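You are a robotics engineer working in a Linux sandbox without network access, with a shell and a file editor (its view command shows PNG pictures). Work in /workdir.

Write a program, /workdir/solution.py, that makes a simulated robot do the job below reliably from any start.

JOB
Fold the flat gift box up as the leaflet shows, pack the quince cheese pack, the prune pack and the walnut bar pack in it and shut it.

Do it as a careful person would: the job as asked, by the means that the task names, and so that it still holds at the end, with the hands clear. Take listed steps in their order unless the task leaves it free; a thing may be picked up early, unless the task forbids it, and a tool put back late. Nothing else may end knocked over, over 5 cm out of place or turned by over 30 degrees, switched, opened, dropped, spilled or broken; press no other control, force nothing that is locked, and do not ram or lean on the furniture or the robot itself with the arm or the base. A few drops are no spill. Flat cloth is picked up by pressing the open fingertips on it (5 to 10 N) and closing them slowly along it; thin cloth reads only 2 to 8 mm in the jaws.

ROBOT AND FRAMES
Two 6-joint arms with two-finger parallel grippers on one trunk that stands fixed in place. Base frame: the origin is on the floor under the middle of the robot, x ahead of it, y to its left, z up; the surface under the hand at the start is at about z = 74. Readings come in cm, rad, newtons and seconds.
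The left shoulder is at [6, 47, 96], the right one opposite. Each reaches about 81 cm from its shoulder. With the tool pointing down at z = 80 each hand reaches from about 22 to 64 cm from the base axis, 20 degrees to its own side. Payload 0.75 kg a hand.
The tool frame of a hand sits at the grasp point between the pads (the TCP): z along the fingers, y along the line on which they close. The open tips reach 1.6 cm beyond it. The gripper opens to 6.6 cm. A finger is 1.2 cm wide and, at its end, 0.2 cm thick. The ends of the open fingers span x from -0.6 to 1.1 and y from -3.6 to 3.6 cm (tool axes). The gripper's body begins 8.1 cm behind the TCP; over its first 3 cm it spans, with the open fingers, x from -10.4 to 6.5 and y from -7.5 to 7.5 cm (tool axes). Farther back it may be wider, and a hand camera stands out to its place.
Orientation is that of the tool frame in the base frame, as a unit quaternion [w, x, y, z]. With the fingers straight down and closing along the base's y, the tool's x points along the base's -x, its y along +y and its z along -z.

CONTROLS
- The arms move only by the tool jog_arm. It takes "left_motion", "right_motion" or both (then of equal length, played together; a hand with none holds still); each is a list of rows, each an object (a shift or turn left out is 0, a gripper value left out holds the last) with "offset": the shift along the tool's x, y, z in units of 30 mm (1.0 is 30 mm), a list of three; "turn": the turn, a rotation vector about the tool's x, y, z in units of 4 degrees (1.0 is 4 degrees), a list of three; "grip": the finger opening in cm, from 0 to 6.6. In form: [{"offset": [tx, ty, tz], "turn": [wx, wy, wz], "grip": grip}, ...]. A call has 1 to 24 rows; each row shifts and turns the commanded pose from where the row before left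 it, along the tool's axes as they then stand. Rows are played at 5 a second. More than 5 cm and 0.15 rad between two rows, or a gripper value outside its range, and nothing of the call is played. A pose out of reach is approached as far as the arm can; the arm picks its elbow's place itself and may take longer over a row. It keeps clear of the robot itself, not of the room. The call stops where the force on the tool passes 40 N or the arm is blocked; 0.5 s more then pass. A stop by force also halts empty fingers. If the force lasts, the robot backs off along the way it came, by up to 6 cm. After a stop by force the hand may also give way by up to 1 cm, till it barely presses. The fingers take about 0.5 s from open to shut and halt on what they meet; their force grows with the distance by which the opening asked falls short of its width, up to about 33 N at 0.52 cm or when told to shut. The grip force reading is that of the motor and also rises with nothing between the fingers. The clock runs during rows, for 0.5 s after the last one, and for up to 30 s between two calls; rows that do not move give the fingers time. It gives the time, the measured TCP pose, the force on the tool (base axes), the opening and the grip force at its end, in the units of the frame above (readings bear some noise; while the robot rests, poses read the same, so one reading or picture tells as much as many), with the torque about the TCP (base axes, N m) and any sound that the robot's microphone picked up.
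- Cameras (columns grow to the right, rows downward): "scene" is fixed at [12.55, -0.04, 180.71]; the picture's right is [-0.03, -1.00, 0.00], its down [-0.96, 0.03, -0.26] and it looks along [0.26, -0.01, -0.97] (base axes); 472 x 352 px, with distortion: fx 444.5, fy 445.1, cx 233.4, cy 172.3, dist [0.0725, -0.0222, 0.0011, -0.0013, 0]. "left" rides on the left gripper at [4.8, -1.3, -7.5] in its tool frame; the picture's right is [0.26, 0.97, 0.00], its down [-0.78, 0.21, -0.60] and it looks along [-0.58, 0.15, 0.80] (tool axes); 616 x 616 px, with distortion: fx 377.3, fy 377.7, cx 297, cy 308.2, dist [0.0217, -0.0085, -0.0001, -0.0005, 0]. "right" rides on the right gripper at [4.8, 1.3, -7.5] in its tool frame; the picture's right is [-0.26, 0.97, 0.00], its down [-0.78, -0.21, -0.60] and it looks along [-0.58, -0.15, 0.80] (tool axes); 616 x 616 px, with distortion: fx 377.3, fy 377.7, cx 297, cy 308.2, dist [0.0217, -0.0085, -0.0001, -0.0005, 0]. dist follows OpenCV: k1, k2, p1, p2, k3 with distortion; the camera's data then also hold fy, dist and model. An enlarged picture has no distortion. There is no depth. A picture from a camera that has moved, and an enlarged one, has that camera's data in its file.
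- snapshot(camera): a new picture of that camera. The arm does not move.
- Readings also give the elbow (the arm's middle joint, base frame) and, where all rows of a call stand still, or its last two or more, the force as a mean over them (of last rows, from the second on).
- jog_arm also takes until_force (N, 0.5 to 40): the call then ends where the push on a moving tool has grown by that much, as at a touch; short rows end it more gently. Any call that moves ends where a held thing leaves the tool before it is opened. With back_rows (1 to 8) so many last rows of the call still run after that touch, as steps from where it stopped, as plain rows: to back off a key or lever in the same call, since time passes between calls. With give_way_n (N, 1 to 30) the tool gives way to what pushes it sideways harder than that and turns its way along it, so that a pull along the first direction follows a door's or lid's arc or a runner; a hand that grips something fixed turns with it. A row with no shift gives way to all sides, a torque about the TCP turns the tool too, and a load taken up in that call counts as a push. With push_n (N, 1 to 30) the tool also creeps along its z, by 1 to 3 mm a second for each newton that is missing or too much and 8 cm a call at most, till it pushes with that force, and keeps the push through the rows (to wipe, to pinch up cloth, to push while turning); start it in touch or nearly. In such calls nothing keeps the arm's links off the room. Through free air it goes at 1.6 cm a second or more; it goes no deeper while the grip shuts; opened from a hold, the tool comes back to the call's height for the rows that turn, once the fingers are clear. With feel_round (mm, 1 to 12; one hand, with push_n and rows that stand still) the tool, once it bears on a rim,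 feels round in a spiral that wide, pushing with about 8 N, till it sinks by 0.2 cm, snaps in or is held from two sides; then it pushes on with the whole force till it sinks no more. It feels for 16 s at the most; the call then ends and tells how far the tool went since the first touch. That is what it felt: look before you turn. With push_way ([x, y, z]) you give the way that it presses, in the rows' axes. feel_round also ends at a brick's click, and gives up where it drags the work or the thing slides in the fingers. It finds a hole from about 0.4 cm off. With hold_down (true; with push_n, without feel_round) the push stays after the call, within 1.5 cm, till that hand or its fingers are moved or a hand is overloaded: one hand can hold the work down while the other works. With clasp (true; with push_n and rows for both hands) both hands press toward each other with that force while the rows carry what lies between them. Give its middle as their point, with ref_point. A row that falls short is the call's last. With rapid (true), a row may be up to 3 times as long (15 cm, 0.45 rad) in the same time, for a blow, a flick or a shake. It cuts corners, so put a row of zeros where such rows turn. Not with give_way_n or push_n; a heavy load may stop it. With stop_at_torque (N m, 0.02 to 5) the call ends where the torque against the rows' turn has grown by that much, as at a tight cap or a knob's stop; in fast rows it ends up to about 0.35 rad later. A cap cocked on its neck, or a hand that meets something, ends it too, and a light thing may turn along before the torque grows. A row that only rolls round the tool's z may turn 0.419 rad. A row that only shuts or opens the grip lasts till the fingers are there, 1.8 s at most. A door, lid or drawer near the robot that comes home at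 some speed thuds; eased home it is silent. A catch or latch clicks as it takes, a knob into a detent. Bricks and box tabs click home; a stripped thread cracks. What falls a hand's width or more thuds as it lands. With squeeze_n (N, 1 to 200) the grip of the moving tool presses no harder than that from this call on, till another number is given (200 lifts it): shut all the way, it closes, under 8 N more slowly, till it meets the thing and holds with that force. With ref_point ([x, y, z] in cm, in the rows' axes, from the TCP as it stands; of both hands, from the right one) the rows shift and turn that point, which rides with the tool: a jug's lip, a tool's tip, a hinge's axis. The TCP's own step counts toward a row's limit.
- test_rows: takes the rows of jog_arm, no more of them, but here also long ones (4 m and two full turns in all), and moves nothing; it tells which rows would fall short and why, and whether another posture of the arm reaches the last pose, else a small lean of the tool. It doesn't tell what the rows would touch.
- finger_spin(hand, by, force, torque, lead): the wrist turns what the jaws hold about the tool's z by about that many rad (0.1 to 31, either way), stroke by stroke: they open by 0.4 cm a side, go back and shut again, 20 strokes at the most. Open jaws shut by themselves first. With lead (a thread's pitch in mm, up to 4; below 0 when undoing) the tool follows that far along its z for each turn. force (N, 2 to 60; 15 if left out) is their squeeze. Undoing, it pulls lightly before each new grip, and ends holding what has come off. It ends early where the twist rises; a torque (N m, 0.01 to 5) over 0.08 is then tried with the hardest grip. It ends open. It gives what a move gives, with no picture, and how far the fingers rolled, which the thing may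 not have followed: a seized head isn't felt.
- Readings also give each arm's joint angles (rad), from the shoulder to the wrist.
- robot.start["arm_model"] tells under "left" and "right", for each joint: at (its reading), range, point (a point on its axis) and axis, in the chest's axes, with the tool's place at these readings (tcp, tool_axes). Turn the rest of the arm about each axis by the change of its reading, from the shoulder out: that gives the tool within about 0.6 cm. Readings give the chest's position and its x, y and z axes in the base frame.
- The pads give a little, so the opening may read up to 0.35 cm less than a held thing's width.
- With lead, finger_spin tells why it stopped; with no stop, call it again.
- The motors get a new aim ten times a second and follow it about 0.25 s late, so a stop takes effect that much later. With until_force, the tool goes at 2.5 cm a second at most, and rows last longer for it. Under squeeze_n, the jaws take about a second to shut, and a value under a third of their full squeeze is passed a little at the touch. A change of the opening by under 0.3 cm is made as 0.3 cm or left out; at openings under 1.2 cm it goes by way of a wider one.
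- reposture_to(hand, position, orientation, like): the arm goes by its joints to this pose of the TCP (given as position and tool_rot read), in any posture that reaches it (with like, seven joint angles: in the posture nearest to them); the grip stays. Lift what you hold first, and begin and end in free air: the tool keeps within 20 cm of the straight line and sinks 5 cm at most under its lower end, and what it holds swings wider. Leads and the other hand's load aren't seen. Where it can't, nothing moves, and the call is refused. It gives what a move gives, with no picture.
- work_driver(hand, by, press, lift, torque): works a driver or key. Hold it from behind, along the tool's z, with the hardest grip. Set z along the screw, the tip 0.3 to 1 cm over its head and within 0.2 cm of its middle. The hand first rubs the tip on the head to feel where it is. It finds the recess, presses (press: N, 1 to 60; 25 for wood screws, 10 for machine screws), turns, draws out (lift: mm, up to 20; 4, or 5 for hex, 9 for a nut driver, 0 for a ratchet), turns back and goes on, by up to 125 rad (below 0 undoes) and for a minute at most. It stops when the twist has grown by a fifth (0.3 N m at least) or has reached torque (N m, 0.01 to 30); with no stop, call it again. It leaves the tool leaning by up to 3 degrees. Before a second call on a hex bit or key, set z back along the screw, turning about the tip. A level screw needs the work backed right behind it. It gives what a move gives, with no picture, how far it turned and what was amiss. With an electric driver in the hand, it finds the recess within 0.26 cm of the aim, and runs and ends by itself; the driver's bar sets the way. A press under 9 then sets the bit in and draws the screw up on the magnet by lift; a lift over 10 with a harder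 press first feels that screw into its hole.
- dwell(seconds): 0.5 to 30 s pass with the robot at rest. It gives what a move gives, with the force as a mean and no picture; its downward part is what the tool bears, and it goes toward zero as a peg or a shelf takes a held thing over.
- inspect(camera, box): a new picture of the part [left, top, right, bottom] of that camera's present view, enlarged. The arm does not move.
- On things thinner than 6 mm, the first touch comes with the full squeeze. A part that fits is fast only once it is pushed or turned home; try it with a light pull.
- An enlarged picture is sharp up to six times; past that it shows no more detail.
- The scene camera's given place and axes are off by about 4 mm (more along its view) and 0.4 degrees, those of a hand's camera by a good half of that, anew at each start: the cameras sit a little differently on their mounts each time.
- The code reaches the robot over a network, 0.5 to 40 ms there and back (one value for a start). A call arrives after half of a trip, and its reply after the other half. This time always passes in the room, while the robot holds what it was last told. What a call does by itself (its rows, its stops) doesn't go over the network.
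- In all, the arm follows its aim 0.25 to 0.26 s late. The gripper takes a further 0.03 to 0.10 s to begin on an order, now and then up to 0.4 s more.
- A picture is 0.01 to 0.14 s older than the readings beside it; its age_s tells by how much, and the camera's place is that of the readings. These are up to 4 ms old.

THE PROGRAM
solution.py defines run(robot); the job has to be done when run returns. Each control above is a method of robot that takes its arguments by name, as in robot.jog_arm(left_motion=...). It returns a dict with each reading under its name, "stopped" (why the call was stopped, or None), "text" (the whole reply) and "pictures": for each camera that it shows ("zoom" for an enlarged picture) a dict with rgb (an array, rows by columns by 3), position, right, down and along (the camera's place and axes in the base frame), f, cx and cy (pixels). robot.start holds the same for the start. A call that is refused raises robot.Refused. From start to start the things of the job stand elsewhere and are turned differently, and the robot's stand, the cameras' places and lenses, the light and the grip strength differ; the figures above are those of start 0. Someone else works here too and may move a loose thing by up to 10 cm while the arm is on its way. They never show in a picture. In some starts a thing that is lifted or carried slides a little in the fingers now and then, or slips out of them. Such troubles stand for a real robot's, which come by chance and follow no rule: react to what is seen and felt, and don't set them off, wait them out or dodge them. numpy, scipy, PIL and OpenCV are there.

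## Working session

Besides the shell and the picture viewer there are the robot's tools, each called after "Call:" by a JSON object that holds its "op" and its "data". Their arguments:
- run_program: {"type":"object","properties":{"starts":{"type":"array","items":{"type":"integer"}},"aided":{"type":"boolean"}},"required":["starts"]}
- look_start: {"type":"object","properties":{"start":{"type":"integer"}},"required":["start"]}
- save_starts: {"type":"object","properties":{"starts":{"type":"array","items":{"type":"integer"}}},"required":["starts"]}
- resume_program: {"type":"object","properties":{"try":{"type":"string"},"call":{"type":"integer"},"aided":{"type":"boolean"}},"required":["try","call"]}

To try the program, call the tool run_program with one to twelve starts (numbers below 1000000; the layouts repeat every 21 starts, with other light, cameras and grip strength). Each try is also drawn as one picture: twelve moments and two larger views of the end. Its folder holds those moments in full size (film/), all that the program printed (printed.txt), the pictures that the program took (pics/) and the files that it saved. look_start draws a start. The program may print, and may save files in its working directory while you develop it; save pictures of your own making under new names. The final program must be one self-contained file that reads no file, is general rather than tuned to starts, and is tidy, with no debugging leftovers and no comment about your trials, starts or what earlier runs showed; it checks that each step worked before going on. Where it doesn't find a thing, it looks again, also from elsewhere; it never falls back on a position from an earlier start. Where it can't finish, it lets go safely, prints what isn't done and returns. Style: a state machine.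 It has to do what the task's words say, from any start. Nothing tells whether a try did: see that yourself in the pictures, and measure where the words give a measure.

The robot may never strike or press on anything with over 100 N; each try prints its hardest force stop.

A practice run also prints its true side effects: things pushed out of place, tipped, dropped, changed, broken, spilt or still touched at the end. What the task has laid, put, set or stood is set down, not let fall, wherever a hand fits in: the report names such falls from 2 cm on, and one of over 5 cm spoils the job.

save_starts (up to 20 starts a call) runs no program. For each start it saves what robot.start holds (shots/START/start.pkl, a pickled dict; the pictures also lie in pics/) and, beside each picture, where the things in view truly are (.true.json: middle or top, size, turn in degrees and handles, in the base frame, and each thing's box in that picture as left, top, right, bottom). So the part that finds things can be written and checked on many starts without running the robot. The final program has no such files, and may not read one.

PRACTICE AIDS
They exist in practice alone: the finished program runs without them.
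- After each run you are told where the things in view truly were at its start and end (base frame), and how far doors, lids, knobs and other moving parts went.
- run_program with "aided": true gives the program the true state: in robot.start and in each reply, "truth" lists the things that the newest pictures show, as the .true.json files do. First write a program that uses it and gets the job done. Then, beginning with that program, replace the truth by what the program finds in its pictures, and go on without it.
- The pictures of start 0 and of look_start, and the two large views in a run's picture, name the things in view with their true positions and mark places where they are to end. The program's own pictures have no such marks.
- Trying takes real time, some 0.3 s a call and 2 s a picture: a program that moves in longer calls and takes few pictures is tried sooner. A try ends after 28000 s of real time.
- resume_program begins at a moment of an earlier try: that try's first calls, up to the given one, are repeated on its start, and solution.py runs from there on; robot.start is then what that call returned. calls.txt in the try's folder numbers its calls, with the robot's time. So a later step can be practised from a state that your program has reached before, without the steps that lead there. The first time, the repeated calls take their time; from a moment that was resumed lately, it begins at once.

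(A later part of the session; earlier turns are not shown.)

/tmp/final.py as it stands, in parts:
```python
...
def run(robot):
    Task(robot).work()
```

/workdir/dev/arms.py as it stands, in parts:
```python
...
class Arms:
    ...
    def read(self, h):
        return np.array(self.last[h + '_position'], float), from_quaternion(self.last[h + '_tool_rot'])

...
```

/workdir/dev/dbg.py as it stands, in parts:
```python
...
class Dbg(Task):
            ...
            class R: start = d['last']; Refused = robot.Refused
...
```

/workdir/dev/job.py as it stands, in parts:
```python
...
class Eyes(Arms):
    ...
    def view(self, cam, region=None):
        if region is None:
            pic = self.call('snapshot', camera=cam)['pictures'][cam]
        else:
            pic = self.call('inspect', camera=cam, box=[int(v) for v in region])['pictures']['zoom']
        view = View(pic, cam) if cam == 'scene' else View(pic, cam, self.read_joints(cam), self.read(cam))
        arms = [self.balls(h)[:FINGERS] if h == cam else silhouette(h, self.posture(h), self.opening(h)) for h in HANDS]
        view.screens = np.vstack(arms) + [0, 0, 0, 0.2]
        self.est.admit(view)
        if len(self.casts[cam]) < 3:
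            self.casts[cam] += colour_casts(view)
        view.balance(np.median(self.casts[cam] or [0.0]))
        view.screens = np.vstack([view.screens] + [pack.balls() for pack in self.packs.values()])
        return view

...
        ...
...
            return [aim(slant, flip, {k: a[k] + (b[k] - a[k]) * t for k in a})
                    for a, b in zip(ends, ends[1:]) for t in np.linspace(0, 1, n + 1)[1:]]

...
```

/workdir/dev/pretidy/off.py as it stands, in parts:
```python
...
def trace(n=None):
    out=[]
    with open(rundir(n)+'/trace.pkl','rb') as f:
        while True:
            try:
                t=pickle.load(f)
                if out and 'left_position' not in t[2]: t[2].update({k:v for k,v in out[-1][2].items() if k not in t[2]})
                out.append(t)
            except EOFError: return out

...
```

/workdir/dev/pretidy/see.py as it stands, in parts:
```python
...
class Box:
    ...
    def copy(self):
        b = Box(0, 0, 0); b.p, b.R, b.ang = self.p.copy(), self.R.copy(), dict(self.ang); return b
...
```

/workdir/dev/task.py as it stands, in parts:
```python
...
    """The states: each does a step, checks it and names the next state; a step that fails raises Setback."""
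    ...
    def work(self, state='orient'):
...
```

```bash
    """1 for a side or a wing at the box's far side, -1 at its near side."""
    return -PANELS[name][2][1]


class Folder(Handler):
    """The folds. Card springs back by some two fifths, so each fold is taken well past its angle and held there a while."""

    def edge_aim(self, edge, lean, flip, tilt, angle, push=0.0, lift=0.0, out=0.0, high=0.0):
        """The outer fingertip on a flat panel's edge as it swings up, pushing toward its crease."""
        c, s = polar(angle)
        radial, tangent = c * edge.outward + s * UP, c * UP - s * edge.outward
        z = -UP - edge.outward * tand(tilt) - edge.along * tand(lean)
        point = edge.crease + (edge.reach + out) * radial + UP * (0.05 + 0.3 * polar(abs(lean))[1] + high)
        return self.place(point, z, flip * edge.outward, 6.6, (0, flip * 3.3, TIP), lift * tangent - push * (radial - edge.skew))

    def prise_way(self, edge, lean, flip, tilt, top):
        aim = functools.partial(self.edge_aim, edge, lean, flip, tilt)
        return [aim(0, out=0.8, high=6), aim(0, out=1.0), aim(top), aim(top - 10, out=1.5)]

    def touch_down(self, h, aim):
        """Sets a fingertip on the table outside a flat panel's edge; gives how much higher than thought the table is there."""
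        self.travel(h, aim(0, out=0.9, high=6))
        self.confirm(h)
        self.go({h: [aim(0, out=0.9, high=1.5)]})
        self.est.loosen(0.1, 0.3)
        self.look(h)
        self.go({h: [aim(0, out=0.7, high=0.5), aim(0, lift=-5.5, out=0.7)]})
        self.show('down', h)
        return self.miss(h)[2]

    def prise(self, h, edge, lean, flip, tilt, top, lift=3.5):
        """Lifts a flat panel by the friction of a fingertip that pushes on its edge."""
        def lead(aims):
            self.play({h: aims, g: [self.braced(h, a.force, edge.outward) for a in aims]})

        g, push = OTHER[h], 12 + min(self.tries, 2)
        aim = functools.partial(self.edge_aim, edge, lean, flip, tilt)
        aim = functools.partial(aim, high=self.touch_down(h, aim))
        lead([aim(0, 0, -3, out=0.7), aim(0, 0, -3, out=0.2), aim(0, 3, -3), aim(0, 5, -3)])
        lead([aim(0, 8, -3), aim(0, push, -2)])
        self.show('in', 'both')
        lead([aim(a, np.interp(a, [20, 45], [push, 8]), lift * min(1, a / 22)) for a in top * np.linspace(0, 1, 24) ** 1.5])
        self.show('up', h)
        miss = self.miss(h) @ self.est.box().R
        if miss @ edge.outward < -1.5:
            raise Setback('the fingertip has slipped off the edge')
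        lag = -miss @ (polar(top)[0] * UP - polar(top)[1] * edge.outward)
        if lag > 0.9:
            lead(between(self.aim[h], [aim(top, 8, lift + min(4, 2.5 * lag))], step=0.5) * 2)
            self.show('more', h)
        self.holding[g] = self.holding[g].moved(0, force=0.6 * self.holding[g].force)
        self.go({h: [aim(top, out=0.3), aim(top - 10, out=1.5)], g: [self.holding[g]]})
        self.est.loosen(0.4, 1.5)

    def side_push(self, name, place, lean, flip, angle, push=0.0):
        """The outer finger on a side or a wing, to push it over inward."""
        s, (_, (crease, _), _, outline) = outward_sign(name), PANELS[name]
        edge = max((x for x, _ in outline), key=abs)
        depth = min(1.2 + max(0, angle - 90) / 65, abs(edge - crease) * polar(min(angle, 90))[1] - 0.3)
        z, grip = -UP - s * X * tand(10) - Y * tand(lean), np.interp(angle, [25, 70], [6.6, 3.6])
        return self.against(name, {name: angle, **LID_FLAT}, (edge, place), z, flip * s * X, grip, flip, max(depth, 0.3), push)

    def lay_over(self, h, name, option, start, top, force, tolerance):
        """Pushes a side or a wing far over and holds it there, so that it springs back no farther than upright."""
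        push, outward = functools.partial(self.side_push, name, *option), self.est.box().R @ X * outward_sign(name)
        self.go({h: [push(start).moved(outward * 1.3 + UP * 3), push(start).moved(outward * 1.0)]})
        self.settle(h, 0.25)
        self.show('beside', h)
        self.go({h: [push(start)] + [push(a, min(2.5, (a - start) / 10)) for a in np.linspace(start, 134, 20)]})
        for _ in range(4):
            self.go({h: [push(top, force)]}, step=0.5)
            self.show('over', h)
            short = self.miss(h)[2]
            if short < tolerance or force > 16:
                break
            force += min(4, 1 + 5 * (short - tolerance))
        self.dwell(10)
        self.show('held', h)
        self.go({h: [push(a) for a in np.linspace(top, 80, 10)] + [push(80).moved(UP * 5)]})
        self.est.loosen(0.3, 1)
        self.est.expect(8, **{name: 0.59 * top})

    def fold_side(self, name, h='left'):
        """Prises a side off the table and lays it over, while the other hand holds the base down."""
        s, tilt, prised, start, top = outward_sign(name), 8, 60, 17, 153

        def edge(place):
            return Edge((s * 8.65, place, 0), s * X, Y, 5.07, -0.35 * Y if s > 0 else 0.3 * UP)

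        def way(place, lean, flip):
            first, *later = (self.side_push(name, place, lean, flip, a) for a in (start, 90, top))
            return self.prise_way(edge(place), lean, flip, tilt, prised) + [first.moved(self.est.box().R @ X * s)] + later

        def spots(place, *_):
            return [(-s * d, place + e) for e in (0, -2) for d in (2, 4)]

        options = [(place, lean, flip) for lean in (4, 10, 0, -6) for place in (0, 3, -3, 6, -6) for flip in (-s, s)]
        option, press = self.arrange((35 if s > 0 else 40, 4), h, options, way, spots, [(s * 14.4, -6), (s * 14.4, 3)])
        self.hold(OTHER[h], press, 22 if self.angle(name) < 30 else 13)
        if self.angle(name) < 30:
            self.prise(h, edge(option[0]), *option[1:], tilt, prised)
            self.est.expect(8, **{name: 25})
            self.look(h)
        else:
            self.travel(h, self.side_push(name, *option, start).moved(self.est.box().R @ X * s * 1.3 + UP * 8))
            self.confirm(h)
        self.lay_over(h, name, option, start, top, 11.0 if s > 0 else 7.5, 0.5)
        self.est.expect(8, **{name + '_fe': -12, name + '_be': -12})
        self.survey(**{name: (0, 105)})

    def fold_ear(self, name):
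        """Turns an ear far in by a pinch, so that it springs back to a right angle; a back ear must end clear of the back wall."""
        side, (h, top) = PANELS[name][0], ('right', 150) if name.endswith('fe') else ('left', 157)
        s, rest = outward_sign(side), 0.595 * top

        def aim(flip, angle, grip=0.0, lean=90):
            return self.pinch(name, {name: angle, side: lean}, (s * 11.7, SIDE[h] * 13.1), (-s, 0), flip, grip)

        def astride(flip):
            upright, leant = (aim(flip, self.angle(name), 4.0, lean) for lean in (90, self.angle(side)))
            return upright.moved(leant.p - upright.p)

        def turning(flip, n):
            return [aim(flip, a) for a in np.linspace(self.angle(name), top, n)]

        def spots(_):
            return [(0, 19), (0, 23), (-3, 19)] if h == 'right' else [(0, -14), (0, -17), (-3, -14)]

        (flip,), press = self.arrange((34 if s > 0 else 38, 4), h, FLIPS, lambda f: [astride(f)] + turning(f, 6),
                                      None if 'front' in self.done else spots)
        if press is None:
            self.clamp(lambda grasp: [grasp])
        else:
            self.hold(OTHER[h], press, 9)
        self.travel(h, astride(flip).backed(4))
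        self.confirm(h, **{name: (self.angle(name) - 36, self.angle(name) + 36)} if self.tries else {})
        self.go({h: [astride(flip).backed(4), astride(flip)]}, step=1.5)
        self.settle(h, 0.3)
        self.shut(h, self.aim[h])
        self.show('shut', h)
        self.go({h: turning(flip, 22)}, turn=7)
        self.show('ear', h)
        if np.linalg.norm(self.miss(h)) > 1.5:
            raise Setback('the ear has not turned in')
        self.dwell(9)
        self.go({h: [aim(flip, a) for a in np.linspace(top, rest + 2, 9)]}, turn=7)
        loose = aim(flip, rest, 2.0)
        self.go({h: [loose, loose, loose.backed(4)]})
        self.est.loosen(0.5, 1.5)
        self.est.expect(3, **{side: 88, name: rest - 1})
        self.survey()

    def top_pinch(self, flip, front, top, grip=0.0):
        return self.pinch('top', {'front': front, 'top': top}, (0, -14.36), (0, 1), flip, grip)

    def raise_front(self, h='right'):
        """Prises the inner wall off the table, slides a finger under it, and raises the front wall by it."""
        tilt, prised = 25, 64

        def held(flip, front, grip=0.0):
            angles = {'front': front, 'top': 0, 'inner': np.interp(front, [0, 70, 92], [55, 5, -18])}
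            return self.pinch('inner', angles, (0, -17.9), (0, 1), flip, grip)

        def way(flip):
            later = [self.top_pinch(-flip, 47, 12, 3.5).backed(7), self.top_pinch(-flip, 20, 100)]
            return self.prise_way(FRONT_EDGE, 0, flip, tilt, prised) + [held(-flip, a) for a in (0, 45, 92)] + later

        (flip,), press = self.arrange((35, 4), h, FLIPS, way, lambda _: FRONT_HOLDS)
        self.hold(OTHER[h], press, 21)
        self.est.expect(3, front=0, top=0, inner=0)
        self.prise(h, FRONT_EDGE, 0, flip, tilt, prised)
        self.est.expect(6, inner=24)
        self.look(h)
        grasp = held(-flip, 0)
        _, y, z = grasp.R.T @ self.est.box().R
        sliding = [self.place([0, along, height], z, y, 3.0, (0, flip * 1.5, TIP), -force * UP)
                   for along, height, force in ((-21.2, 2.0, 0), (-20.8, 0.3, 1), (-19.0, 0.4, 0))]
        under = [grasp.moved(-grasp.R[:, 1] * flip * (grip - CARD) / 2, grip) for grip in (3.0, 2.2, 1.3)]
        self.go({h: sliding + under[:1]}, step=1)
        self.show('under', h)
        self.play({h: under[1:]})
        self.shut(h, grasp)
        self.show('shut', h)
        self.go({h: [held(-flip, a) for a in np.linspace(0, 92, 20)]})
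        self.show('front up', h)
        self.dwell(5)
        loose = held(-flip, 60, 3.0)
        self.go({h: [held(-flip, a) for a in np.linspace(92, 60, 5)] + [loose, loose, loose.backed(4)]})
        self.est.loosen(0.3, 1)
        self.est.expect(3, front=46, top=3, inner=10)
        self.survey(front=(0, 90))

    def crease_top(self, h='right'):
        """Bends the crease at the front wall's top, with the pads over the narrow strip beyond it."""
        def astride(flip):
            return self.top_pinch(flip, self.angle('front'), self.angle('top') + self.angle('inner') / 2, 3.5)

        def way(flip):
            return [astride(flip).backed(7), astride(flip), self.top_pinch(flip, 35, 50), self.top_pinch(flip, 20, 100)]

        (flip,), press = self.arrange((35, 4), h, FLIPS, way, lambda _: FRONT_HOLDS)
        self.hold(OTHER[h], press, 12)
        self.travel(h, astride(flip).backed(7))
        self.confirm(h)
        self.go({h: [astride(flip).backed(3)]})
        self.look(h)
        self.go({h: [astride(flip)]}, step=1)
        self.settle(h)
        self.shut(h, astride(flip))
        self.show('shut', h)
        for tops in (np.linspace(10, 50, 8), np.linspace(50, 100, 8)):
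            self.go({h: [self.top_pinch(flip, np.interp(top, [0, 100], [self.angle('front'), 20]), top) for top in tops]})
            self.show('top', h)
        self.dwell(5)
        loose = self.top_pinch(flip, 40, 65, 3.5)
        self.go({h: [self.top_pinch(flip, 40, 65), loose, loose, loose.backed(7)]})
        self.est.loosen(0.3, 1)
        self.est.expect(5, front=38, top=48, inner=13)
        self.look(h)

    def on_inner(self, flip, front, top, inner, tilt, push=0.0, clear=0.0):
        """One fingertip on the inner wall; once the front wall is upright, the other stands before it."""
        Rp, tp = panel_frames({'front': front, 'top': top, 'inner': inner})['inner']
        point = Rp @ [0, -18.4, -0.3 - clear] + tp + UP * CARD / 2
        grip = (point[1] + 9.5) / polar(tilt)[0] if front == 90 else 6.0
        return self.place(point, -UP + Y * tand(tilt), flip * Y, grip, (0, flip * grip / 2, TIP), push * Rp[:, 2])

    def on_front(self, flip, front, tilt, push=0.0, clear=0.0):
        """One fingertip on the front wall's outer face."""
        Rp, tp = panel_frames({'front': front})['front']
        point = Rp @ [0, -13.0, -0.2 - clear] + tp
        return self.place(point, -UP + Y * tand(tilt), flip * Y, 6.2, (0, -flip * 3.1, TIP), push * Rp[:, 2])

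    def over_wall(self, flip, grip, height, out=0.0):
        """The fingers astride the double wall, the outer one on its outer face."""
        return self.place([0, grip / 2 - 9.31 - out, height], -UP, flip * Y, grip)

    def roll_front(self, h='right'):
        """Rolls the inner wall over with one finger while the other keeps the front wall upright."""
        front, top, inner = (self.angle(name) for name in ('front', 'top', 'inner'))

        def rising(flip):
            if top + inner > 90:
                return [self.on_front(flip, front, 55, clear=1.5), self.on_front(flip, front, 55, 3),
                        self.on_front(flip, (front + 90) / 2, 42, 3), self.on_front(flip, 90, 28, 3)]
            return [self.on_inner(flip, front, top, inner, 35, clear=2.2), self.on_inner(flip, front, top, inner, 35),
                    self.on_inner(flip, 72, top + 5, inner + 4, 35, 1), self.on_inner(flip, 90, top + 8, inner + 6, 35, 1.5)]

        def rolling(flip):
            return [self.on_inner(flip, 90, 78, max(35, inner + 6), 25 if inner < 40 else 10, 3),
                    self.on_inner(flip, 90, 88, max(55, inner + 10), 3, 3)]

        def way(flip):
            return (rising(flip) if front < 78 else []) + rolling(flip) + [self.over_wall(flip, 1.0, 0.6)]

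        (flip,), press = self.arrange((35, 4), h, FLIPS, way, lambda _: FRONT_HOLDS)
        if OTHER[h] not in self.holding:
            self.hold(OTHER[h], press, 12)
        if front < 78:
            self.travel(h, rising(flip)[0].backed(3))
            if self.tries:
                self.confirm(h)
            self.go({h: rising(flip)[:1]})
            self.settle(h, 0.3)
            self.go({h: rising(flip)[1:]}, step=0.6, turn=3)
            self.show('upright', h)
            self.go({h: rolling(flip)}, step=0.6, turn=3)
            self.show('bend', h)
            if self.miss(h)[2] > 2:
                raise Setback('the inner wall has caught on the ears')
        else:
            self.travel(h, self.over_wall(flip, 4.4, 8, 1.0))
            self.confirm(h)
            self.go({h: [self.over_wall(flip, 4.4, 1.5, 1.0)]}, step=1)
        self.squeeze_front(h, flip)

    def squeeze_front(self, h, flip):
        """Squeezes the inner wall against the front wall and draws it down until its tabs click."""
        def aim(height, grip=0.0, force=0.0):
            return self.over_wall(flip, 1.0, height).moved(0, grip, -force * UP)

        closing = (2.8, 0.7), (2.2, 1.0), (1.7, 1.5), (1.3, 2.0)
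        stroke = [(2.3, 0)] * 3 + [(2.0, 0.5), (1.7, 1), (1.4, 1.2), (1.1, 1.2), (0.9, 1.2), (0.9, 1.2)]
        self.go({h: [self.over_wall(flip, 3.4, 0.6)]}, step=0.6)
        self.show('low', h)
        self.play({h: [self.over_wall(flip, grip, height) for grip, height in closing for _ in range(2)]})
        self.est.expect(4, front=52, top=52, inner=60)
        for squeeze in (8, 11, 14, 9):
            self.play({h: [aim(2.3)] * 4}, squeeze_n=200)
            self.show(f'squeeze {self.fine()}', h)
            if not 0.5 < self.opening(h) < 1.9:
                raise Setback('the inner wall has not rolled in')
            self.play({h: [aim(height, force=part * min(squeeze, 10)) for height, part in stroke]}, squeeze_n=squeeze)
            self.show(f'pushed {squeeze} {self.fine()} {self.last[h + "_grasp_force"]}', h)
            if self.clicks:
                break
            if self.opening(h) > 1.0:
                self.play({h: [aim(height) for height in (0.9, 0.9, 0.9, 1.3, 1.3)]}, squeeze_n=200)
                self.show(f'low squeeze {self.fine()}', h)
            self.play({h: [aim(height, 1.5) for height in (0.9, 0.9, 1.6, 2.3)]})
        self.go({h: [aim(0.9, 3.0), aim(0.9, 3.0), aim(7.5, 3.0)]}, squeeze_n=200)
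        self.show(f'rolled {self.fine()}', h)
        self.est.loosen(0.3, 1)

    def seat_tabs(self, h='right'):
        """Presses on the double wall's top, over both tabs."""
        def aim(lean, flip, height, force=0.0):
            return self.place([0, -8.45, height], leaning(-Y, lean), flip * X, 6.6, force=-force * UP)

        option = self.handiest(h, itertools.product((0, 5), (1, -1)), lambda *o: [aim(*o, 5.4)])
        self.travel(h, aim(*option, 8.5))
        self.look(h)
        self.go({h: [aim(*option, 6.2)]})
        self.settle(h)
        for force in (4, 10):
            self.go({h: [aim(*option, 5.5, force)]})
        self.dwell(2)
        self.show('seat ' + self.fine(), h)
        self.go({h: [aim(*option, 5.6), aim(*option, 9)]})
        self.est.expect(2, top=84, inner=96)

    def guide(self, name, point, slants, stages, rest, tilt=0, h='left'):
        """Pinches a part of the lid, leads it through stages of the folds' angles, holds it at the last and lets it go at rest.

        The other hand holds the double wall; by a tilt of the box it first lifts a flat lid off the table.
        """
        def aim(slant, flip, angles, grip=0.0):
            c, s = polar(slant)
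            return self.pinch(name, angles, (point[0], point[1] + angles.get('pull', 0)), (s, -c), flip, grip)

        def path(slant, flip, n):
            start = {**self.est.box().angles, 'tilt': tilt, 'pull': 0}
            ends = list(itertools.accumulate([start, *stages, rest], lambda a, b: {**a, **b}))
            return [aim(slant, flip, {k: a[k] + (b[k] - a[k]) * t for k in a})
                    for a, b in zip(ends, ends[1:]) for t in np.linspace(0, 1, n + 1)[1:]]

        def way(slant, flip):
            return [aim(slant, flip, {'tilt': tilt}, 5.0).backed(6)] + path(slant, flip, 3)

        option, _ = self.arrange((37, -3), h, list(itertools.product(slants, (1, -1))), way)
        g, n = OTHER[h], 12
        tipping = self.clamp(lambda a: self.tipped(a, np.linspace(0, tilt, n + 1)), g)
        if tilt:
            self.play({g: tipping})
            self.est.tilt = tilt
            self.est.expect(3, back=self.angle('back'))
            self.show('tipped', g)
        self.travel(h, aim(*option, {}, 5.5).backed(6))
        self.confirm(h)
        self.go({h: [aim(*option, {}, 5.5)]}, step=1.5)
        self.shut(h, self.aim[h])
        self.show('shut', h)
        aims = path(*option, n)
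        if tilt:
            self.play({h: aims[:n], g: tipping[-2::-1]})
            self.est.tilt, aims = 0.0, aims[n:]
            self.show('level', 'both')
        self.go({h: aims[:-n]}, turn=7)
        self.show(name, h)
        self.dwell(6)
        loose = aims[-1].moved(0, 4.0)
        self.go({h: aims[-n:] + [loose, loose, loose.backed(7)]}, turn=7)
        self.est.loosen(0.3, 1)
        self.est.expect(5, **{fold: rest.get(fold, self.angle(fold)) for fold in HINGES if fold in ('back', 'lid', *rest)})

    def raise_back(self):
        stages = [{'tilt': 0, 'back': max(33, self.angle('back') + 20)}, {'back': 90, 'lid': 5, 'pull': 0.5 + 0.4 * self.tries}]
        self.guide('flap', (0, 33.3), (15, 0, 30), stages, {'back': 36, 'lid': -1, 'pull': 0}, tilt=20)
        self.survey(back=(3, 51), lid=(-6, 30))

    def fold_wing(self, name, top=115):
        s = outward_sign(name)
        self.guide(name, (s * 11.0, 27.2), (-20 * s, -35 * s, -10 * s), [{name: top}], {name: 0.58 * top})
        self.survey(**{name: (0, 90)})

    def fold_flap(self, top=120):
        stages = [{'back': 20, 'flap': 60}, {'back': 10, 'flap': top}]
        self.guide('flap', (0, 33.3), (15, 30, 0), stages, {'back': 20, 'flap': 0.58 * top})
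        self.survey(flap=(0, 90))

    def crease_wing(self, name, h='left'):
        """Lays a wing over onto the lid, which the other hand holds down."""
        outward, top = self.est.box().R @ X * outward_sign(name), 156 + 3 * self.tries

        def way(*option):
            aims = [self.side_push(name, *option, a).amid(LID_FLAT) for a in (60, 90, top)]
            return [aims[0].moved(outward * 1.2 + UP * 5)] + aims

        options = [(place, lean, flip) for lean in (15, 25, 5) for place in (24, 26, 22) for flip in (1, -1)]
        option, press = self.arrange((37, -4), h, options, way, lambda *_: [(0, 16), (0, 15), (-2, 15), (2, 15)], folds=LID_FLAT)
        self.hold(OTHER[h], press, 13)
        back = self.angle('back')
        self.est.expect(2, **LID_FLAT)
        self.travel(h, way(*option)[0])
        self.confirm(h)
        self.lay_over(h, name, option, min(self.angle(name), 80), top, 3.5, 0.1)
        self.est.expect(4, back=back)
        self.survey(**{name: (50, 110)})

    def stand_lid(self, h='left', tilt=12):
        """Pushes the lid up from behind, so that it comes to rest nearly upright."""
        def aim(swing, flip, back, lid, tipped=0, **touch):
            c, s = polar(np.interp(back + lid, [20, 128], [28, 55]))
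            z, folds = rot(UP, swing) @ [0, -c, -s], {'back': back, 'lid': lid, 'tilt': tipped}
            return self.against('lid', folds, (0, 29.6), z, flip * np.cross(z, UP), 0.0, **touch).amid(folds)

        def way(*option):
            start = aim(*option, self.angle('back'), self.angle('lid'), tilt, clear=1.5)
            return [start.moved(self.est.box().R @ [0, 5, 1]), start, aim(*option, 55, 0), aim(*option, 90, 38)]

        option, _ = self.arrange((37, -3), h, list(itertools.product((0, 15, 30), (-1, 1))), way)
        tipping = self.clamp(lambda a: self.tipped(a, np.linspace(0, tilt, 6)), OTHER[h])
        self.play({OTHER[h]: tipping})
        self.est.tilt = tilt
        self.travel(h, way(*option)[0])
        self.go({h: [way(*option)[1], aim(*option, self.angle('back'), 0, tilt)]})
        self.show('under', h)
        self.play({OTHER[h]: tipping[::-1]})
        self.est.tilt = 0.0
        rise = [aim(*option, a, 0, push=0.5) for a in np.linspace(self.angle('back') + 2 * tilt, 90, 14)]
        self.go({h: rise + [aim(*option, 90, a, push=0.7) for a in np.linspace(0, 38, 7)]}, turn=7)
        self.show('stood', h)
        self.dwell(8)
        easing = [aim(*option, *angles) for angles in np.linspace((90, 38), (42, 16), 10)]
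        self.go({h: easing + [aim(*option, 42, 16, clear=5)]}, turn=7)
        self.est.expect(4, back=42, lid=16)
        self.survey(back=(0, 70))

    def lower_lid(self, h='left'):
        """Pushes the lid over until the flap is about to enter the box, and keeps it there."""
        def aim(flip, back, lid, **touch):
            folds, z = {'back': back, 'lid': lid}, leaning(Y, np.interp(back + lid, [50, 158], [50, 25]))
            return self.against('lid', folds, (0, np.interp(lid, [38, 68], [27, 23.5])), z, flip * X, 4.0, **touch).amid(folds)

        def now():
            return self.angle('back'), self.angle('lid')

        def way(flip):
            return [aim(flip, *now(), clear=5), aim(flip, *now()), aim(flip, 90, 38), aim(flip, 90, 68)]

        (flip,), _ = self.arrange((37, -3), h, FLIPS, way)
        self.travel(h, way(flip)[0])
        self.confirm(h)
        self.settle(h, 0.3)
        self.go({h: [aim(flip, *angles, push=0.5) for angles in np.linspace(now(), (90, 30), 14)]}, turn=7)
        self.show('upright', h)
        self.go({h: [aim(flip, 90, a, push=1.0) for a in np.linspace(30, 68, 16)]})
        self.settle(h, 0.3)
        self.show('lower', h)
        self.est.loosen(0.5, 1.5)
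        self.est.expect(3, back=88, lid=68)

    def tuck(self, flip, lid, flap, force=0.0, deeper=0.0):
        """One fingertip on the flap and the other on the lid, astride the crease between them."""
        folds, (c, s) = {'back': 89, 'lid': lid, 'flap': flap}, polar(55)
        frames, z, y = panel_frames(folds), np.array([0, c, -s]), np.array([0, s, c])
        (Rl, _), (Rf, tf) = frames['lid'], frames['flap']
        reach = (3.0 * y @ -Rl[:, 2] + CARD / 2 * (Rf[:, 2] @ Rl[:, 2] - 1)) / (Rf[:, 1] @ Rl[:, 2])
        point = Rf @ [0, 31.3 + reach, -CARD / 2] + tf + 3.0 * y + UP * CARD / 2 + Y * deeper
        return self.place(point, z, flip * y, 3.0, (0, flip * 1.5, TIP), force * z).amid(folds)

    def lid_press(self, flip, lid, pitch=85, grip=5.0, force=0.0):
        """The rear fingertip on the lid, near its front edge."""
        (Rl, tl), (c, s) = panel_frames({'back': 89, 'lid': lid})['lid'], polar(pitch)
        point = Rl @ [0, 28.9, -CARD / 2] + tl + UP * CARD / 2
        return self.place(point, [0, c, -s], [0, flip * s, flip * c], grip, (0, flip * grip / 2, TIP), -force * UP)

    def tuck_flap(self, h='right'):
        """Takes the lid over from the other hand, which then backs the box; tucks the flap in and presses the lid home."""
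        def backing(clear):
            return self.against('back', {'back': 90}, (0, 13.0), leaning(Y, 30), side * X, 6.6, clear=clear)

        g = OTHER[h]
        side = 1 if self.aim[g].R[:, 1] @ self.est.box().R[:, 0] > 0 else -1
        (flip,) = self.handiest(h, FLIPS, lambda f: [self.tuck(f, 68, 66), self.tuck(f, 84, 95), self.lid_press(f, 91)])
        self.travel(h, self.tuck(flip, self.angle('lid'), self.angle('flap')).backed(6))
        self.look(h)
        start = self.angle('lid'), self.angle('flap')
        self.go({h: [self.tuck(flip, *start).backed(0.3)]}, step=1.5)
        self.settle(h)
        self.show('astride', 'both')
        self.go({g: [self.aim[g].moved(UP * 2), backing(2.0).moved(UP * 5), backing(1.2)]})
        self.settle(g)
        self.go({g: [backing(-0.3)]})
        self.show('behind', 'both')
        steps = np.linspace(0, 1, 10)
        sinking = [(71 + 8 * t, 104 - 2 * t) for t in steps[::2]] + [(79 + 5 * t, 102 - 8 * t) for t in steps[::2]]
        for deeper in (0, 0.5, 1.0):
            self.go({h: [self.tuck(flip, *stage, deeper) for stage in np.linspace((*start, 0), (71, 104, 2), 10)]})
            self.settle(h)
            self.show('tucked', 'both')
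            self.go({h: [self.tuck(flip, lid, flap, 2, deeper) for lid, flap in sinking]})
            self.show('lowered', 'both')
            if self.miss(h)[2] < 1.0:
                break
            start = 73, 94
        self.play({h: [self.lid_press(flip, 84 + 2 * t, 55 + 30 * t, 3.0 + 0.4 * round(5 * t), 2) for t in steps]})
        self.show('pivoted', 'both')
        self.go({h: [self.lid_press(flip, 91, force=6)]}, step=0.5)
        self.show('pressed', 'both')
        self.dwell(10)
        eased = self.lid_press(flip, 90)
        self.go({h: [eased, eased.moved(UP * 6)], g: [backing(1.5), backing(2.0).moved(UP * 6)]})
        self.show('off', 'both')
        self.est.loosen(0.3, 1)
        self.est.expect(2, back=88, lid=91, flap=88, far_wing=92, near_wing=92, far=89, near=89, far_be=89, near_be=89)
        self.survey()

    def flush(self, h='right'):
        """Whether the box keeps within the outline of a shut one, seen from above and from its side."""
        views = [self.overhead(Pack('box', *self.est.x[PLACE], TABLE, SHUT_SIZE).corners(5))]
        if self.visit(h, [self.place([-d, -4, 16], -UP, Y, 6.6) for d in (11, 8, 5)]):
            views.append(self.view(h))
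            self.withdraw()
        self.look(*views)
        strays = [stray_card(self.est.admit(view), self.est.box(), self.room.open_top()) for view in views]
        log('   stray', strays)
        return max(strays) < 10


# ---------------------------------------------------------------- packing

CLEAR_Y, OPEN_TABLE = -23.0, np.array([38.0, -28.0, TABLE])
LOOKOUTS = [(36, -34), (50, -24), (34, -16)]
BERTHS = {'quince': (3.3, 3.5, 90), 'prune': (-3.4, 2.9, 90), 'walnut': (2.8, -4.0, 0)}
GOOD_FIT = 0.7


def least_turn(angle):
    """The smallest turn that does to a pack what this one does."""
    return (angle + math.pi / 2) % math.pi - math.pi / 2


def grasp(pack, style, grip, lift=0.0):
    """The aim astride a pack; by its style the hand may lean along the pack, roll a little about it, and be flipped."""
    (lean, roll, flip), along = style, Rz(pack.yaw) @ X
    R = rot(along, roll) @ tool(leaning(along, lean), flip * np.cross(UP, along))
    middle = pack.p + UP * (pack.size[2] - 0.9 + 0.4 * abs(polar(lean)[1]) + 2.4 * abs(polar(roll)[1]) + lift)
    return Aim(middle - R[:, 2] * 0.8, R, grip)


def open_grasp(pack, style, lift=0.0):
    return grasp(pack, style, min(6.6, pack.size[1] + (2.0 if pack.p[2] == TABLE else 1.3)), lift)


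class Packer(Handler):
    """Finds the packs and moves them."""

    def floor(self, place):
        """The height on which a pack lies at this place."""
        box = self.est.box()
        return TABLE + CARD * (np.abs((np.r_[place, 0] - box.p) @ box.R)[:2] < 8.6).all()

    def sight(self, name, view, near=None, within=17.0):
        """Seeks a pack in a view, and notes it if it fits well; gives the pack and whether it does."""
        def allowed(P):
            close = True if near is None else np.linalg.norm(P[:, :2] - near.p[:2], axis=1) < within
            return (P[:, 0] > self.room.near_edge - 2) & (P[:, 0] < 68) & (np.abs(P[:, 1]) < 60) & close

        pack, share = find_pack(view, name, self.floor, allowed)
        self.seen_pack(name, view, pack, share)
        if share > GOOD_FIT:
            self.packs[name] = pack
        return pack, share > GOOD_FIT

    def locate(self, name, h='right'):
        """Finds a pack in the scene picture, with both hands out of the way, or else from a hand."""
        self.withdraw()
        self.packs.pop(name, None)
        self.whole = self.view('scene')
        pack, _ = self.sight(name, self.whole)
        if pack is not None and self.sight(name, self.overhead(pack.corners(3)), pack, 8)[1]:
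            return
        for spot in ([] if pack is None else [pack.p[:2]]) + [self.est.box().p[:2], *LOOKOUTS]:
            outward = unit((np.r_[spot, 0] - MIRROR[h] @ SHOULDER) * [1, 1, 0])
            aims = [Aim(np.r_[spot, TABLE + 20] - outward * d, tool(leaning(-outward, lean), np.cross(UP, outward)), 6.6)
                    for d, lean in ((6, 0), (12, 15), (20, 30))]
            if self.visit(h, aims) and self.sight(name, self.view(h))[1]:
                return
        raise Setback(f'the {name} pack is not in sight')

    def transfer(self, pack, goal, style, half_turns):
        """The aims that carry a pack to its goal, no higher than other packs and the box demand, and the pack as it ends."""
        box, aims, (lean, roll, flip) = self.est.box(), [], style
        shift, turn = goal.p - pack.p, least_turn(goal.yaw - pack.yaw) + half_turns * math.pi
        for t in np.linspace(0, 1, 2 + int(max(np.linalg.norm(shift) / 2, abs(turn) / 0.13))):
            there = Pack(pack.name, *(pack.p + t * shift)[:2], pack.yaw + t * turn, TABLE, pack.size)
            from_box = np.linalg.norm(np.maximum(np.abs((there.p - box.p) @ box.R)[:2] - 9.3, 0))
            lift = np.clip(14.5 - from_box, 3.6, 7.6) if self.angle('far') > 45 else 3.6
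            aims.append(grasp(there, (lean, roll * (1 - t), flip), 0.0, lift))
        return aims, Pack(pack.name, *goal.p[:2], pack.yaw + turn, goal.p[2], pack.size)

    def handling(self, pack, goal, h):
        """The style of grasp, and the half turns, with which a pack can be carried to a goal; None if there is none."""
        def way(style, half_turns):
            aims, end = self.transfer(pack, goal, style, half_turns)
            ends = [aims[-1], grasp(end, (style[0], 0, style[2]), 6.0)]
            return [grasp(pack, style, 6.6, 9), grasp(pack, style, 6.6)] + aims[::3] + ends

        styles = itertools.product(range(-36, 37, 12), range(-16, 17, 8), (1, -1))
        styles = sorted(styles, key=lambda style: abs(style[0]) + 2.6 * abs(style[1]))
        return self.choose(h, itertools.product(styles, (0, 1, -1)), way, enough=1.2, least=-0.3)

    def approach(self, name, style, wary, h):
        """Brings the open hand down over a pack; False if the pack is seen to lie elsewhere by now."""
        known = self.packs[name]
        hover = open_grasp(known, style, 9)
        self.travel(h, hover.moved(hover.R[:, 0] * 2))
        pack, sure = self.sight(name, self.view(h), known)
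        if not sure:
            self.locate(name)
        if not sure or np.linalg.norm(pack.p - known.p) > 2.5:
            return False
        pack.yaw = known.yaw + least_turn(pack.yaw - known.yaw)
        self.go({h: [open_grasp(pack, style, 3)]})
        self.settle(h, 0.25)
        close, _ = self.sight(name, self.view(h), pack)
        self.packs[name] = pack
        if wary and (close is None or np.linalg.norm(close.p - pack.p) > 1.0):
            self.go({h: [open_grasp(pack, style, 9)]})
            self.locate(name)
            return False
        return True

    def pick(self, name, style, h):
        pack = self.packs[name]
        self.go({h: [open_grasp(pack, style)]}, step=1.5)
        self.play({h: [grasp(pack, style, 0.0)] * 6}, squeeze_n=15)
        self.show('grasp', h)
        if abs(self.opening(h) - pack.size[1] + 0.1) > 0.45 + abs(style[1]) / 50:
            raise Setback(f'the {name} pack is not between the fingers')
        self.carrying = True
        return self.packs.pop(name)

    def set_down(self, goal, style, h):
        self.settle(h, 0.25)
        self.go({h: [grasp(goal, style, 0.0, 0.5), grasp(goal, style, 0.0).moved(0, force=-2 * UP)]}, step=1)
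        self.show('down', h)
        self.carrying = False
        loose = grasp(goal, style, goal.size[1] + 0.9)
        self.play({h: [loose] * 3}, squeeze_n=200)
        self.go({h: [loose.moved(UP * 5), grasp(goal, style, 6.6, 9)]})

    def rake(self, name):
        """Slides a pack that no grasp reaches toward the open table, under pressing fingertips."""
        pack, box = self.packs[name], self.est.box()
        others = [other for other in self.packs.values() if other is not pack]

        def free(shift):
            there = Pack(name, *(pack.p + shift)[:2], pack.yaw, TABLE, pack.size)
            return (self.room.on_table(there.p[None] - 2 * X)
                    and box_gap(there.balls(), box) > min(0.3, box_gap(pack.balls(), box) - 0.2)
                    and not any(other.covers(there.corners(), 0.3).any() for other in others))

        def way(shift, lean, heading, flip):
            toward = np.array([*polar(heading), 0])
            R = tool(leaning(toward, lean), flip * np.cross(toward, UP))
            press = Aim(pack.p + UP * (pack.size[2] + 0.6 * polar(lean)[1]) - R[:, 2] * TIP, R, 2.0)
            return [press.moved(UP * 6), press, press.moved(shift)]

        shifts = [d * np.array([*polar(a), 0]) for a in range(0, 360, 30) for d in (5, 9)]
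        shifts = sorted((s for s in shifts if free(s) and free(s / 2)), key=lambda s: np.linalg.norm(pack.p + s - OPEN_TABLE))
        for shift, h in itertools.product(shifts[:6], ('right', 'left')):
            option = self.choose(h, itertools.product([shift], (15, 30, 45), range(0, 360, 30), (1, -1)), way, least=0.3)
            if option is not None:
                log('   rake', h, option)
                above, press, _ = way(*option)
                self.travel(h, above)
                self.bear(h, press, 5)
                self.wipe({h: [self.aim[h].moved(shift * t, force=self.aim[h].force) for t in np.linspace(0, 1, 13)]}, 5)
                return
        raise Setback(f'the {name} pack is out of reach')

    def move_pack(self, name, goal_of, h='right'):
        """Carries a pack to the goal that a function gives, and looks where it has come to lie."""
        for attempt in range(6):
            option = self.handling(self.packs[name], goal_of(), h)
            log('   pack', name, option)
            if option is None:
                self.rake(name)
                self.locate(name)
            elif self.approach(name, option[0], attempt < 3, h):
                break
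        else:
            raise Setback(f'the {name} pack is out of reach')
        aims, goal = self.transfer(self.pick(name, option[0], h), goal_of(), *option)
        style = option[0][0], 0, option[0][2]
        self.go({h: aims}, turn=8)
        if goal.p[2] > TABLE:
            self.packs[name] = Pack(name, *goal.p[:2], goal.yaw, TABLE + 7.6)
            self.look(h)
            del self.packs[name]
            aims, goal = self.transfer(goal, goal_of(), style, 0)
        self.go({h: [aims[-1], grasp(goal, style, 0.0, 3)]})
        self.set_down(goal, style, h)
        if not self.sight(name, self.view(h), goal)[1]:
            self.locate(name)

    def berth(self, name):
        """A pack's place in the box."""
        (x, y, turn), box = BERTHS[name], self.est.box()
        return Pack(name, *box.point('base', x, y)[:2], box.yaw + math.radians(turn), TABLE + CARD)

    def parking(self, name):
        """The nearest free place for a pack that is clear of where the box is folded."""
        pack = self.packs[name]
        others = [other for other in self.packs.values() if other is not pack]
        places = itertools.product(range(29, 55), range(-46, -26), (pack.yaw, 0.0, math.pi / 2))
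        spots = [Pack(name, *place, TABLE, pack.size) for place in places]
        spots.sort(key=lambda spot: np.linalg.norm(spot.p - pack.p) + 2 * (spot.yaw != pack.yaw))
        for margin, spot in itertools.product((1.5, 0.3), spots):
            if (spot.corners()[:, 1].max() < CLEAR_Y - 1.5 and self.room.on_table(spot.corners(1))
                    and self.room.leaflet_gap(spot.balls()) > 6 and not any(spot.crowds(other, margin) for other in others)):
                return spot
        raise Setback('there is no free place on the table')

    def packed(self, name):
        """Whether a pack lies flat inside the box's walls."""
        pack, box = self.packs[name], self.est.box()
        return pack.size[2] < 3 and (np.abs((pack.corners() - box.p) @ box.R)[:, :2] < [8.1, 8.6]).all()
EOF
sed -i 's/^import copy$/import copy\nimport functools/' base.py
python3 - <<'EOF'
s=open('task.py').read()
def sub(a,b):
    global s
    assert s.count(a)==1,(a,s.count(a)); s=s.replace(a,b)
s='# ---------------------------------------------------------------- the state machine\n\n'+s
sub('class Task(Job):','class Task(Folder, Packer):')
sub("""    def orient(self):
        view = View(self.robot.start['pictures']['scene'], 'scene')
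        work = np.array([[x, y, TABLE + 2] for x in range(23, 54, 2) for y in range(-44, 38, 2)])
        for h in HANDS:
            def hidden(rest):
                view.screens = silhouette(h, ik(h, np.array(rest, float), DOWN), 6.6)
                return round(view.screened(work).mean(), 2)
            self.rests[h] = min([(x, y * SIDE[h], z) for x, y, z in RESTS], key=hidden)
            self.reposture(h, self.home(h).p, DOWN)
""","""    def orient(self):
        \"\"\"Rests each arm where it hides least of the table, and finds the blank, the leaflet and the table's edge.\"\"\"
        view = View(self.robot.start['pictures']['scene'], 'scene')
        work = np.array([[x, y, TABLE + 2] for x in range(23, 54, 2) for y in range(-44, 38, 2)])

        def hidden(h, rest):
            view.screens = silhouette(h, ik(h, np.array(rest, float), DOWN), 6.6)
            return round(view.screened(work).mean(), 2)

        for h in HANDS:
            self.rests[h] = min([(x, y * SIDE[h], z) for x, y, z in RESTS], key=functools.partial(hidden, h))
            self.reposture(h)
""")
sub("find_leaflet(self.whole, TABLE)","find_leaflet(self.whole)")
sub("find_table(self.whole, TABLE)","find_table(self.whole)")
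sub("self.look([self.overhead(self.corners())])","self.look(self.overhead(self.corners()))")
sub("""                aims = [(Aim(p + t * shift, tool(z, rot(UP, s * yaw) @ Y), 6.6),) for t in (1, 0.75, 0.5, 0.25, 0)]
                _, option, _ = self.choose(h, aims, lambda a: [a], enough=2.0, least=0.5)
                if option is not None:
                    self.travel(h, *option)
                    self.look([h])
""","""                aims = [Aim(p + t * shift, tool(z, rot(UP, s * yaw) @ Y), 6.6) for t in (1, 0.75, 0.5, 0.25, 0)]
                if self.visit(h, aims, enough=2.0):
                    self.look(h)
""")
sub("""        return min((name for name in names if name not in self.done), key=lambda name: not name.startswith(handy), default=None)

    def expect(self, name, least):
""","""        undone = [name for name in names if name not in self.done]
        return min(undone, key=lambda name: not name.startswith(handy), default=None)

    def accept(self, name, least):
        \"\"\"Counts a fold as done if it was seen to keep at least this angle.\"\"\"
""")
s=s.replace('self.expect(','self.accept(')
sub("""        return {'front_up': {'front': (0, 90)}, 'front_top': {'front': (0, 90), 'top': (0, 60)}, 'front_roll': {'front': (21, 90)},
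                'back_up': {'back': (0, 60), 'lid': (-6, 30)},
                'flap_in': {'back': (0, 60), 'flap': (0, 90)}, 'lid_up': {'back': (0, 70), 'lid': (-6, 45)},
                'shut_lid': {'back': (30, 90), 'lid': (6, 92)}}.get(state, {})
""","""        return {'front_up': {'front': (0, 90)},
                'front_top': {'front': (0, 90), 'top': (0, 60)},
                'front_roll': {'front': (21, 90)},
                'back_up': {'back': (0, 60), 'lid': (-6, 30)},
                'flap_in': {'back': (0, 60), 'flap': (0, 90)},
                'lid_up': {'back': (0, 70), 'lid': (-6, 45)},
                'shut_lid': {'back': (30, 90), 'lid': (6, 92)}}.get(state, {})
""")
sub('"""Takes a hand off whatever it touches."""','"""Takes a hand off whatever it touches; a pack that it carries is set down first."""')
sub("back = self.backed(a, 5)","back = a.backed(5)")
sub("self.reposture(h, self.home(h).p, DOWN)","self.reposture(h)")
sub("    def recover(self, state):\n","    def recover(self, state):\n        \"\"\"Clears the hands after a setback and looks how the box has been left.\"\"\"\n")
open('task.py','w').write(s)
s=open('dbg.py').read()
s=s.replace('Job.__init__','Task.__init__').replace('Job.call','Task.call').replace('E.box().ang.','E.box().angles.')
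s="""def f1(v, n=1): return np.round(np.asarray(v, float), n).tolist()
def log(*a):
    with open('log.txt', 'a') as f: print(*a, file=f)
"""+[l for l in open('pretidy/base.py') if l.startswith('SHORT')][0]+s
open('dbg.py','w').write(s)
EOF
cat > mkfinal <<'EOF'
#!/usr/bin/env python3
import os,re,sys,py_compile
os.chdir('/workdir/dev')
HEAD='''"""Folds a flat gift box up, packs three packs in it and shuts it, with two soft arms.

A model of the box (its place and its fourteen folds) is fitted to the card's edges in the pictures, together with the errors
of the arms' readings. The hands' aims are worked out in that model. A state machine takes the leaflet's steps in their order,
checks each, and after a setback lets go, looks again and repeats the step. Lengths are in centimetres, forces in newtons,
the folds' and the hands' angles in degrees, and joint angles and yaws in radians.
"""
'''
parts=[open(f+'.py').read().strip('\n') for f in 'base kin model see plan arms job task'.split()]
src=HEAD+'\n\n\n'.join(parts)+'\n\n\ndef run(robot):\n    Task(robot).work()\n'
drop=re.compile(r'^\s*(self\.show\(|self\.seen\(|self\.seen_pack\(|self\.mark\(|log\(|if not isinstance\(setback, Setback\): log)')
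src=''.join(l for l in src.splitlines(True) if not drop.match(l))
out=sys.argv[1] if len(sys.argv)>1 else '../solution.py'
open(out,'w').write(src); py_compile.compile(out,cfile='/tmp/x.pyc',doraise=True)
print(len(src.splitlines()),'lines, longest',max(map(len,src.splitlines())))
EOF
chmod +x mkfinal; ./mkfinal /tmp/final.py; awk 'length>130{print FNR": "length": "$0}' /tmp/final.py | cut -c1-160; ls /workdir/runs | tail -20; ls /workdir/runs/055_start21 | grep -v "^pic\|^ck_"; ls /workdir/runs/055_start21/pics | head -5
```

```text
2334 lines, longest 133
1093: 133:         """Updates the estimate from views or hands' cameras, seeking some folds between two angles; gives the share that matches."""
1177: 131:         """For each move of the box: the room of the first option whose way has enough, that option, and the other hand's press."""
1523: 131:         """Turns an ear far in by a pinch, so that it springs back to a right angle; a back ear must end clear of the back wall."""
053_start19
053_start2
053_start3
053_start6
053_start9
054_start6
055_start21
055_start23
055_start24
055_start27
055_start30
055_start33
055_start34
055_start35
055_start36
055_start37
055_start38
055_start40
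056_start35
057_start33
calls.txt
film
film.png
log.txt
printed.txt
solution.py
trace.pkl
000_left.json
000_left.png
000_right.json
000_right.png
000_scene.json
```

```bash
cd /workdir/dev; wc -l base.py kin.py model.py see.py plan.py arms.py job.py task.py; wc -c /tmp/final.py
cat > replay.py <<'EOF'
"""replay.py SRC RUNDIR OUT: runs a program against the recorded replies of a run, and saves the calls it makes."""
import sys,pickle,json,os,re,time,numpy as np,cv2
src,rd,out=sys.argv[1:4]; rd='/workdir/runs/'+rd
T=[]
with open(rd+'/trace.pkl','rb') as f:
    while True:
        try: T.append(pickle.load(f))
        except EOFError: break
def load(f):
    d=json.load(open(f.replace('.png','.json')))
    d['rgb']=cv2.imread(f)[...,::-1].copy(); return d
class End(BaseException): pass
class Robot:
    class Refused(Exception): pass
    def __init__(s):
        s.n=0; s.calls=[]; s.start=dict(T[0][2],pictures={'scene':load(rd+'/pics/000_scene.png')})
    def __getattr__(s,control):
        def call(**a):
            s.n+=1; json.dumps(a); s.calls.append((control,a))
            if s.n>=len(T) or T[s.n][4]!=control: print('diverged at',s.n,control,T[s.n][4] if s.n<len(T) else None); raise End
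            r=dict(T[s.n][2])
            if control in('snapshot','inspect'):
                d=pickle.load(open(rd+f'/pic{s.n}.pkl','rb')); d['rgb']=cv2.imdecode(d['rgb'],-1); d.pop('est'); d.pop('cam')
                r['pictures']={a['camera'] if control=='snapshot' else 'zoom':d}
            return r
        return call
g={}; exec(compile(open(src).read(),src,'exec'),g); R=Robot(); t=time.time()
try: g['run'](R)
except End: pass
print(rd.split('/')[-1],os.path.basename(src),R.n,'of',len(T)-1,'calls %.0fs'%(time.time()-t)); pickle.dump(R.calls,open(out,'wb'))
EOF
cat > cmpcalls.py <<'EOF'
import sys,pickle,numpy as np
A,B=(pickle.load(open(f,'rb')) for f in sys.argv[1:3])
def flat(x):
    if isinstance(x,dict): return [v for k in sorted(x) for v in flat(x[k])]
    if isinstance(x,(list,tuple)): return [v for y in x for v in flat(y)]
    return [] if isinstance(x,str) else [float(x)]
worst=[]
for i,(a,b) in enumerate(zip(A,B)):
    fa,fb=flat(a),flat(b)
    d=np.abs(np.array(fa)-fb).max() if len(fa)==len(fb) and fa else (0 if len(fa)==len(fb) else 99)
    worst.append(d)
w=np.array(worst); print(len(A),len(B),'max',w.max(),'>1e-3:',[(int(i)+1,round(float(w[i]),3)) for i in np.flatnonzero(w>1e-3)][:14])
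EOF
python3 - <<'EOF'
import re
parts=[open('/workdir/dev/pretidy/'+f+'.py').read() for f in 'base kin model see plan arms job task'.split()]
src='\n\n'.join(parts)+'\n\n\ndef run(robot):\n    Task(robot).work()\n'
drop=re.compile(r'^\s*(self\.show\(|self\.seen\(|self\.seen_pack\(|self\.mark\(|log\(|if not isinstance\(setback, Setback\): log)')
open('/tmp/oldfinal.py','w').write(''.join(l for l in src.splitlines(True) if not drop.match(l)))
EOF
cd /tmp; export OMP_NUM_THREADS=1 OPENBLAS_NUM_THREADS=1; (python3 /workdir/dev/replay.py /tmp/oldfinal.py 055_start38 /tmp/o38.pkl & python3 /workdir/dev/replay.py /tmp/final.py 055_start38 /tmp/n38.pkl; wait); python3 /workdir/dev/cmpcalls.py /tmp/o38.pkl /tmp/n38.pkl
```

```text
    81 base.py
    51 kin.py
   136 model.py
   394 see.py
   164 plan.py
   208 arms.py
  1093 job.py
   237 task.py
  2364 total
113716 /tmp/final.py
The box is folded, packed and shut.
055_start38 oldfinal.py 566 of 566 calls 66s
The box is folded, packed and shut.
055_start38 final.py 566 of 566 calls 67s
566 566 max 0.07601546097826063 >1e-3: [(111, 0.004), (112, 0.072), (113, 0.076), (114, 0.008), (115, 0.053), (116, 0.006), (191, 0.025), (193, 0.019), (211, 0.002), (212, 0.01), (213, 0.005), (215, 0.01), (216, 0.008), (226, 0.002)]
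```

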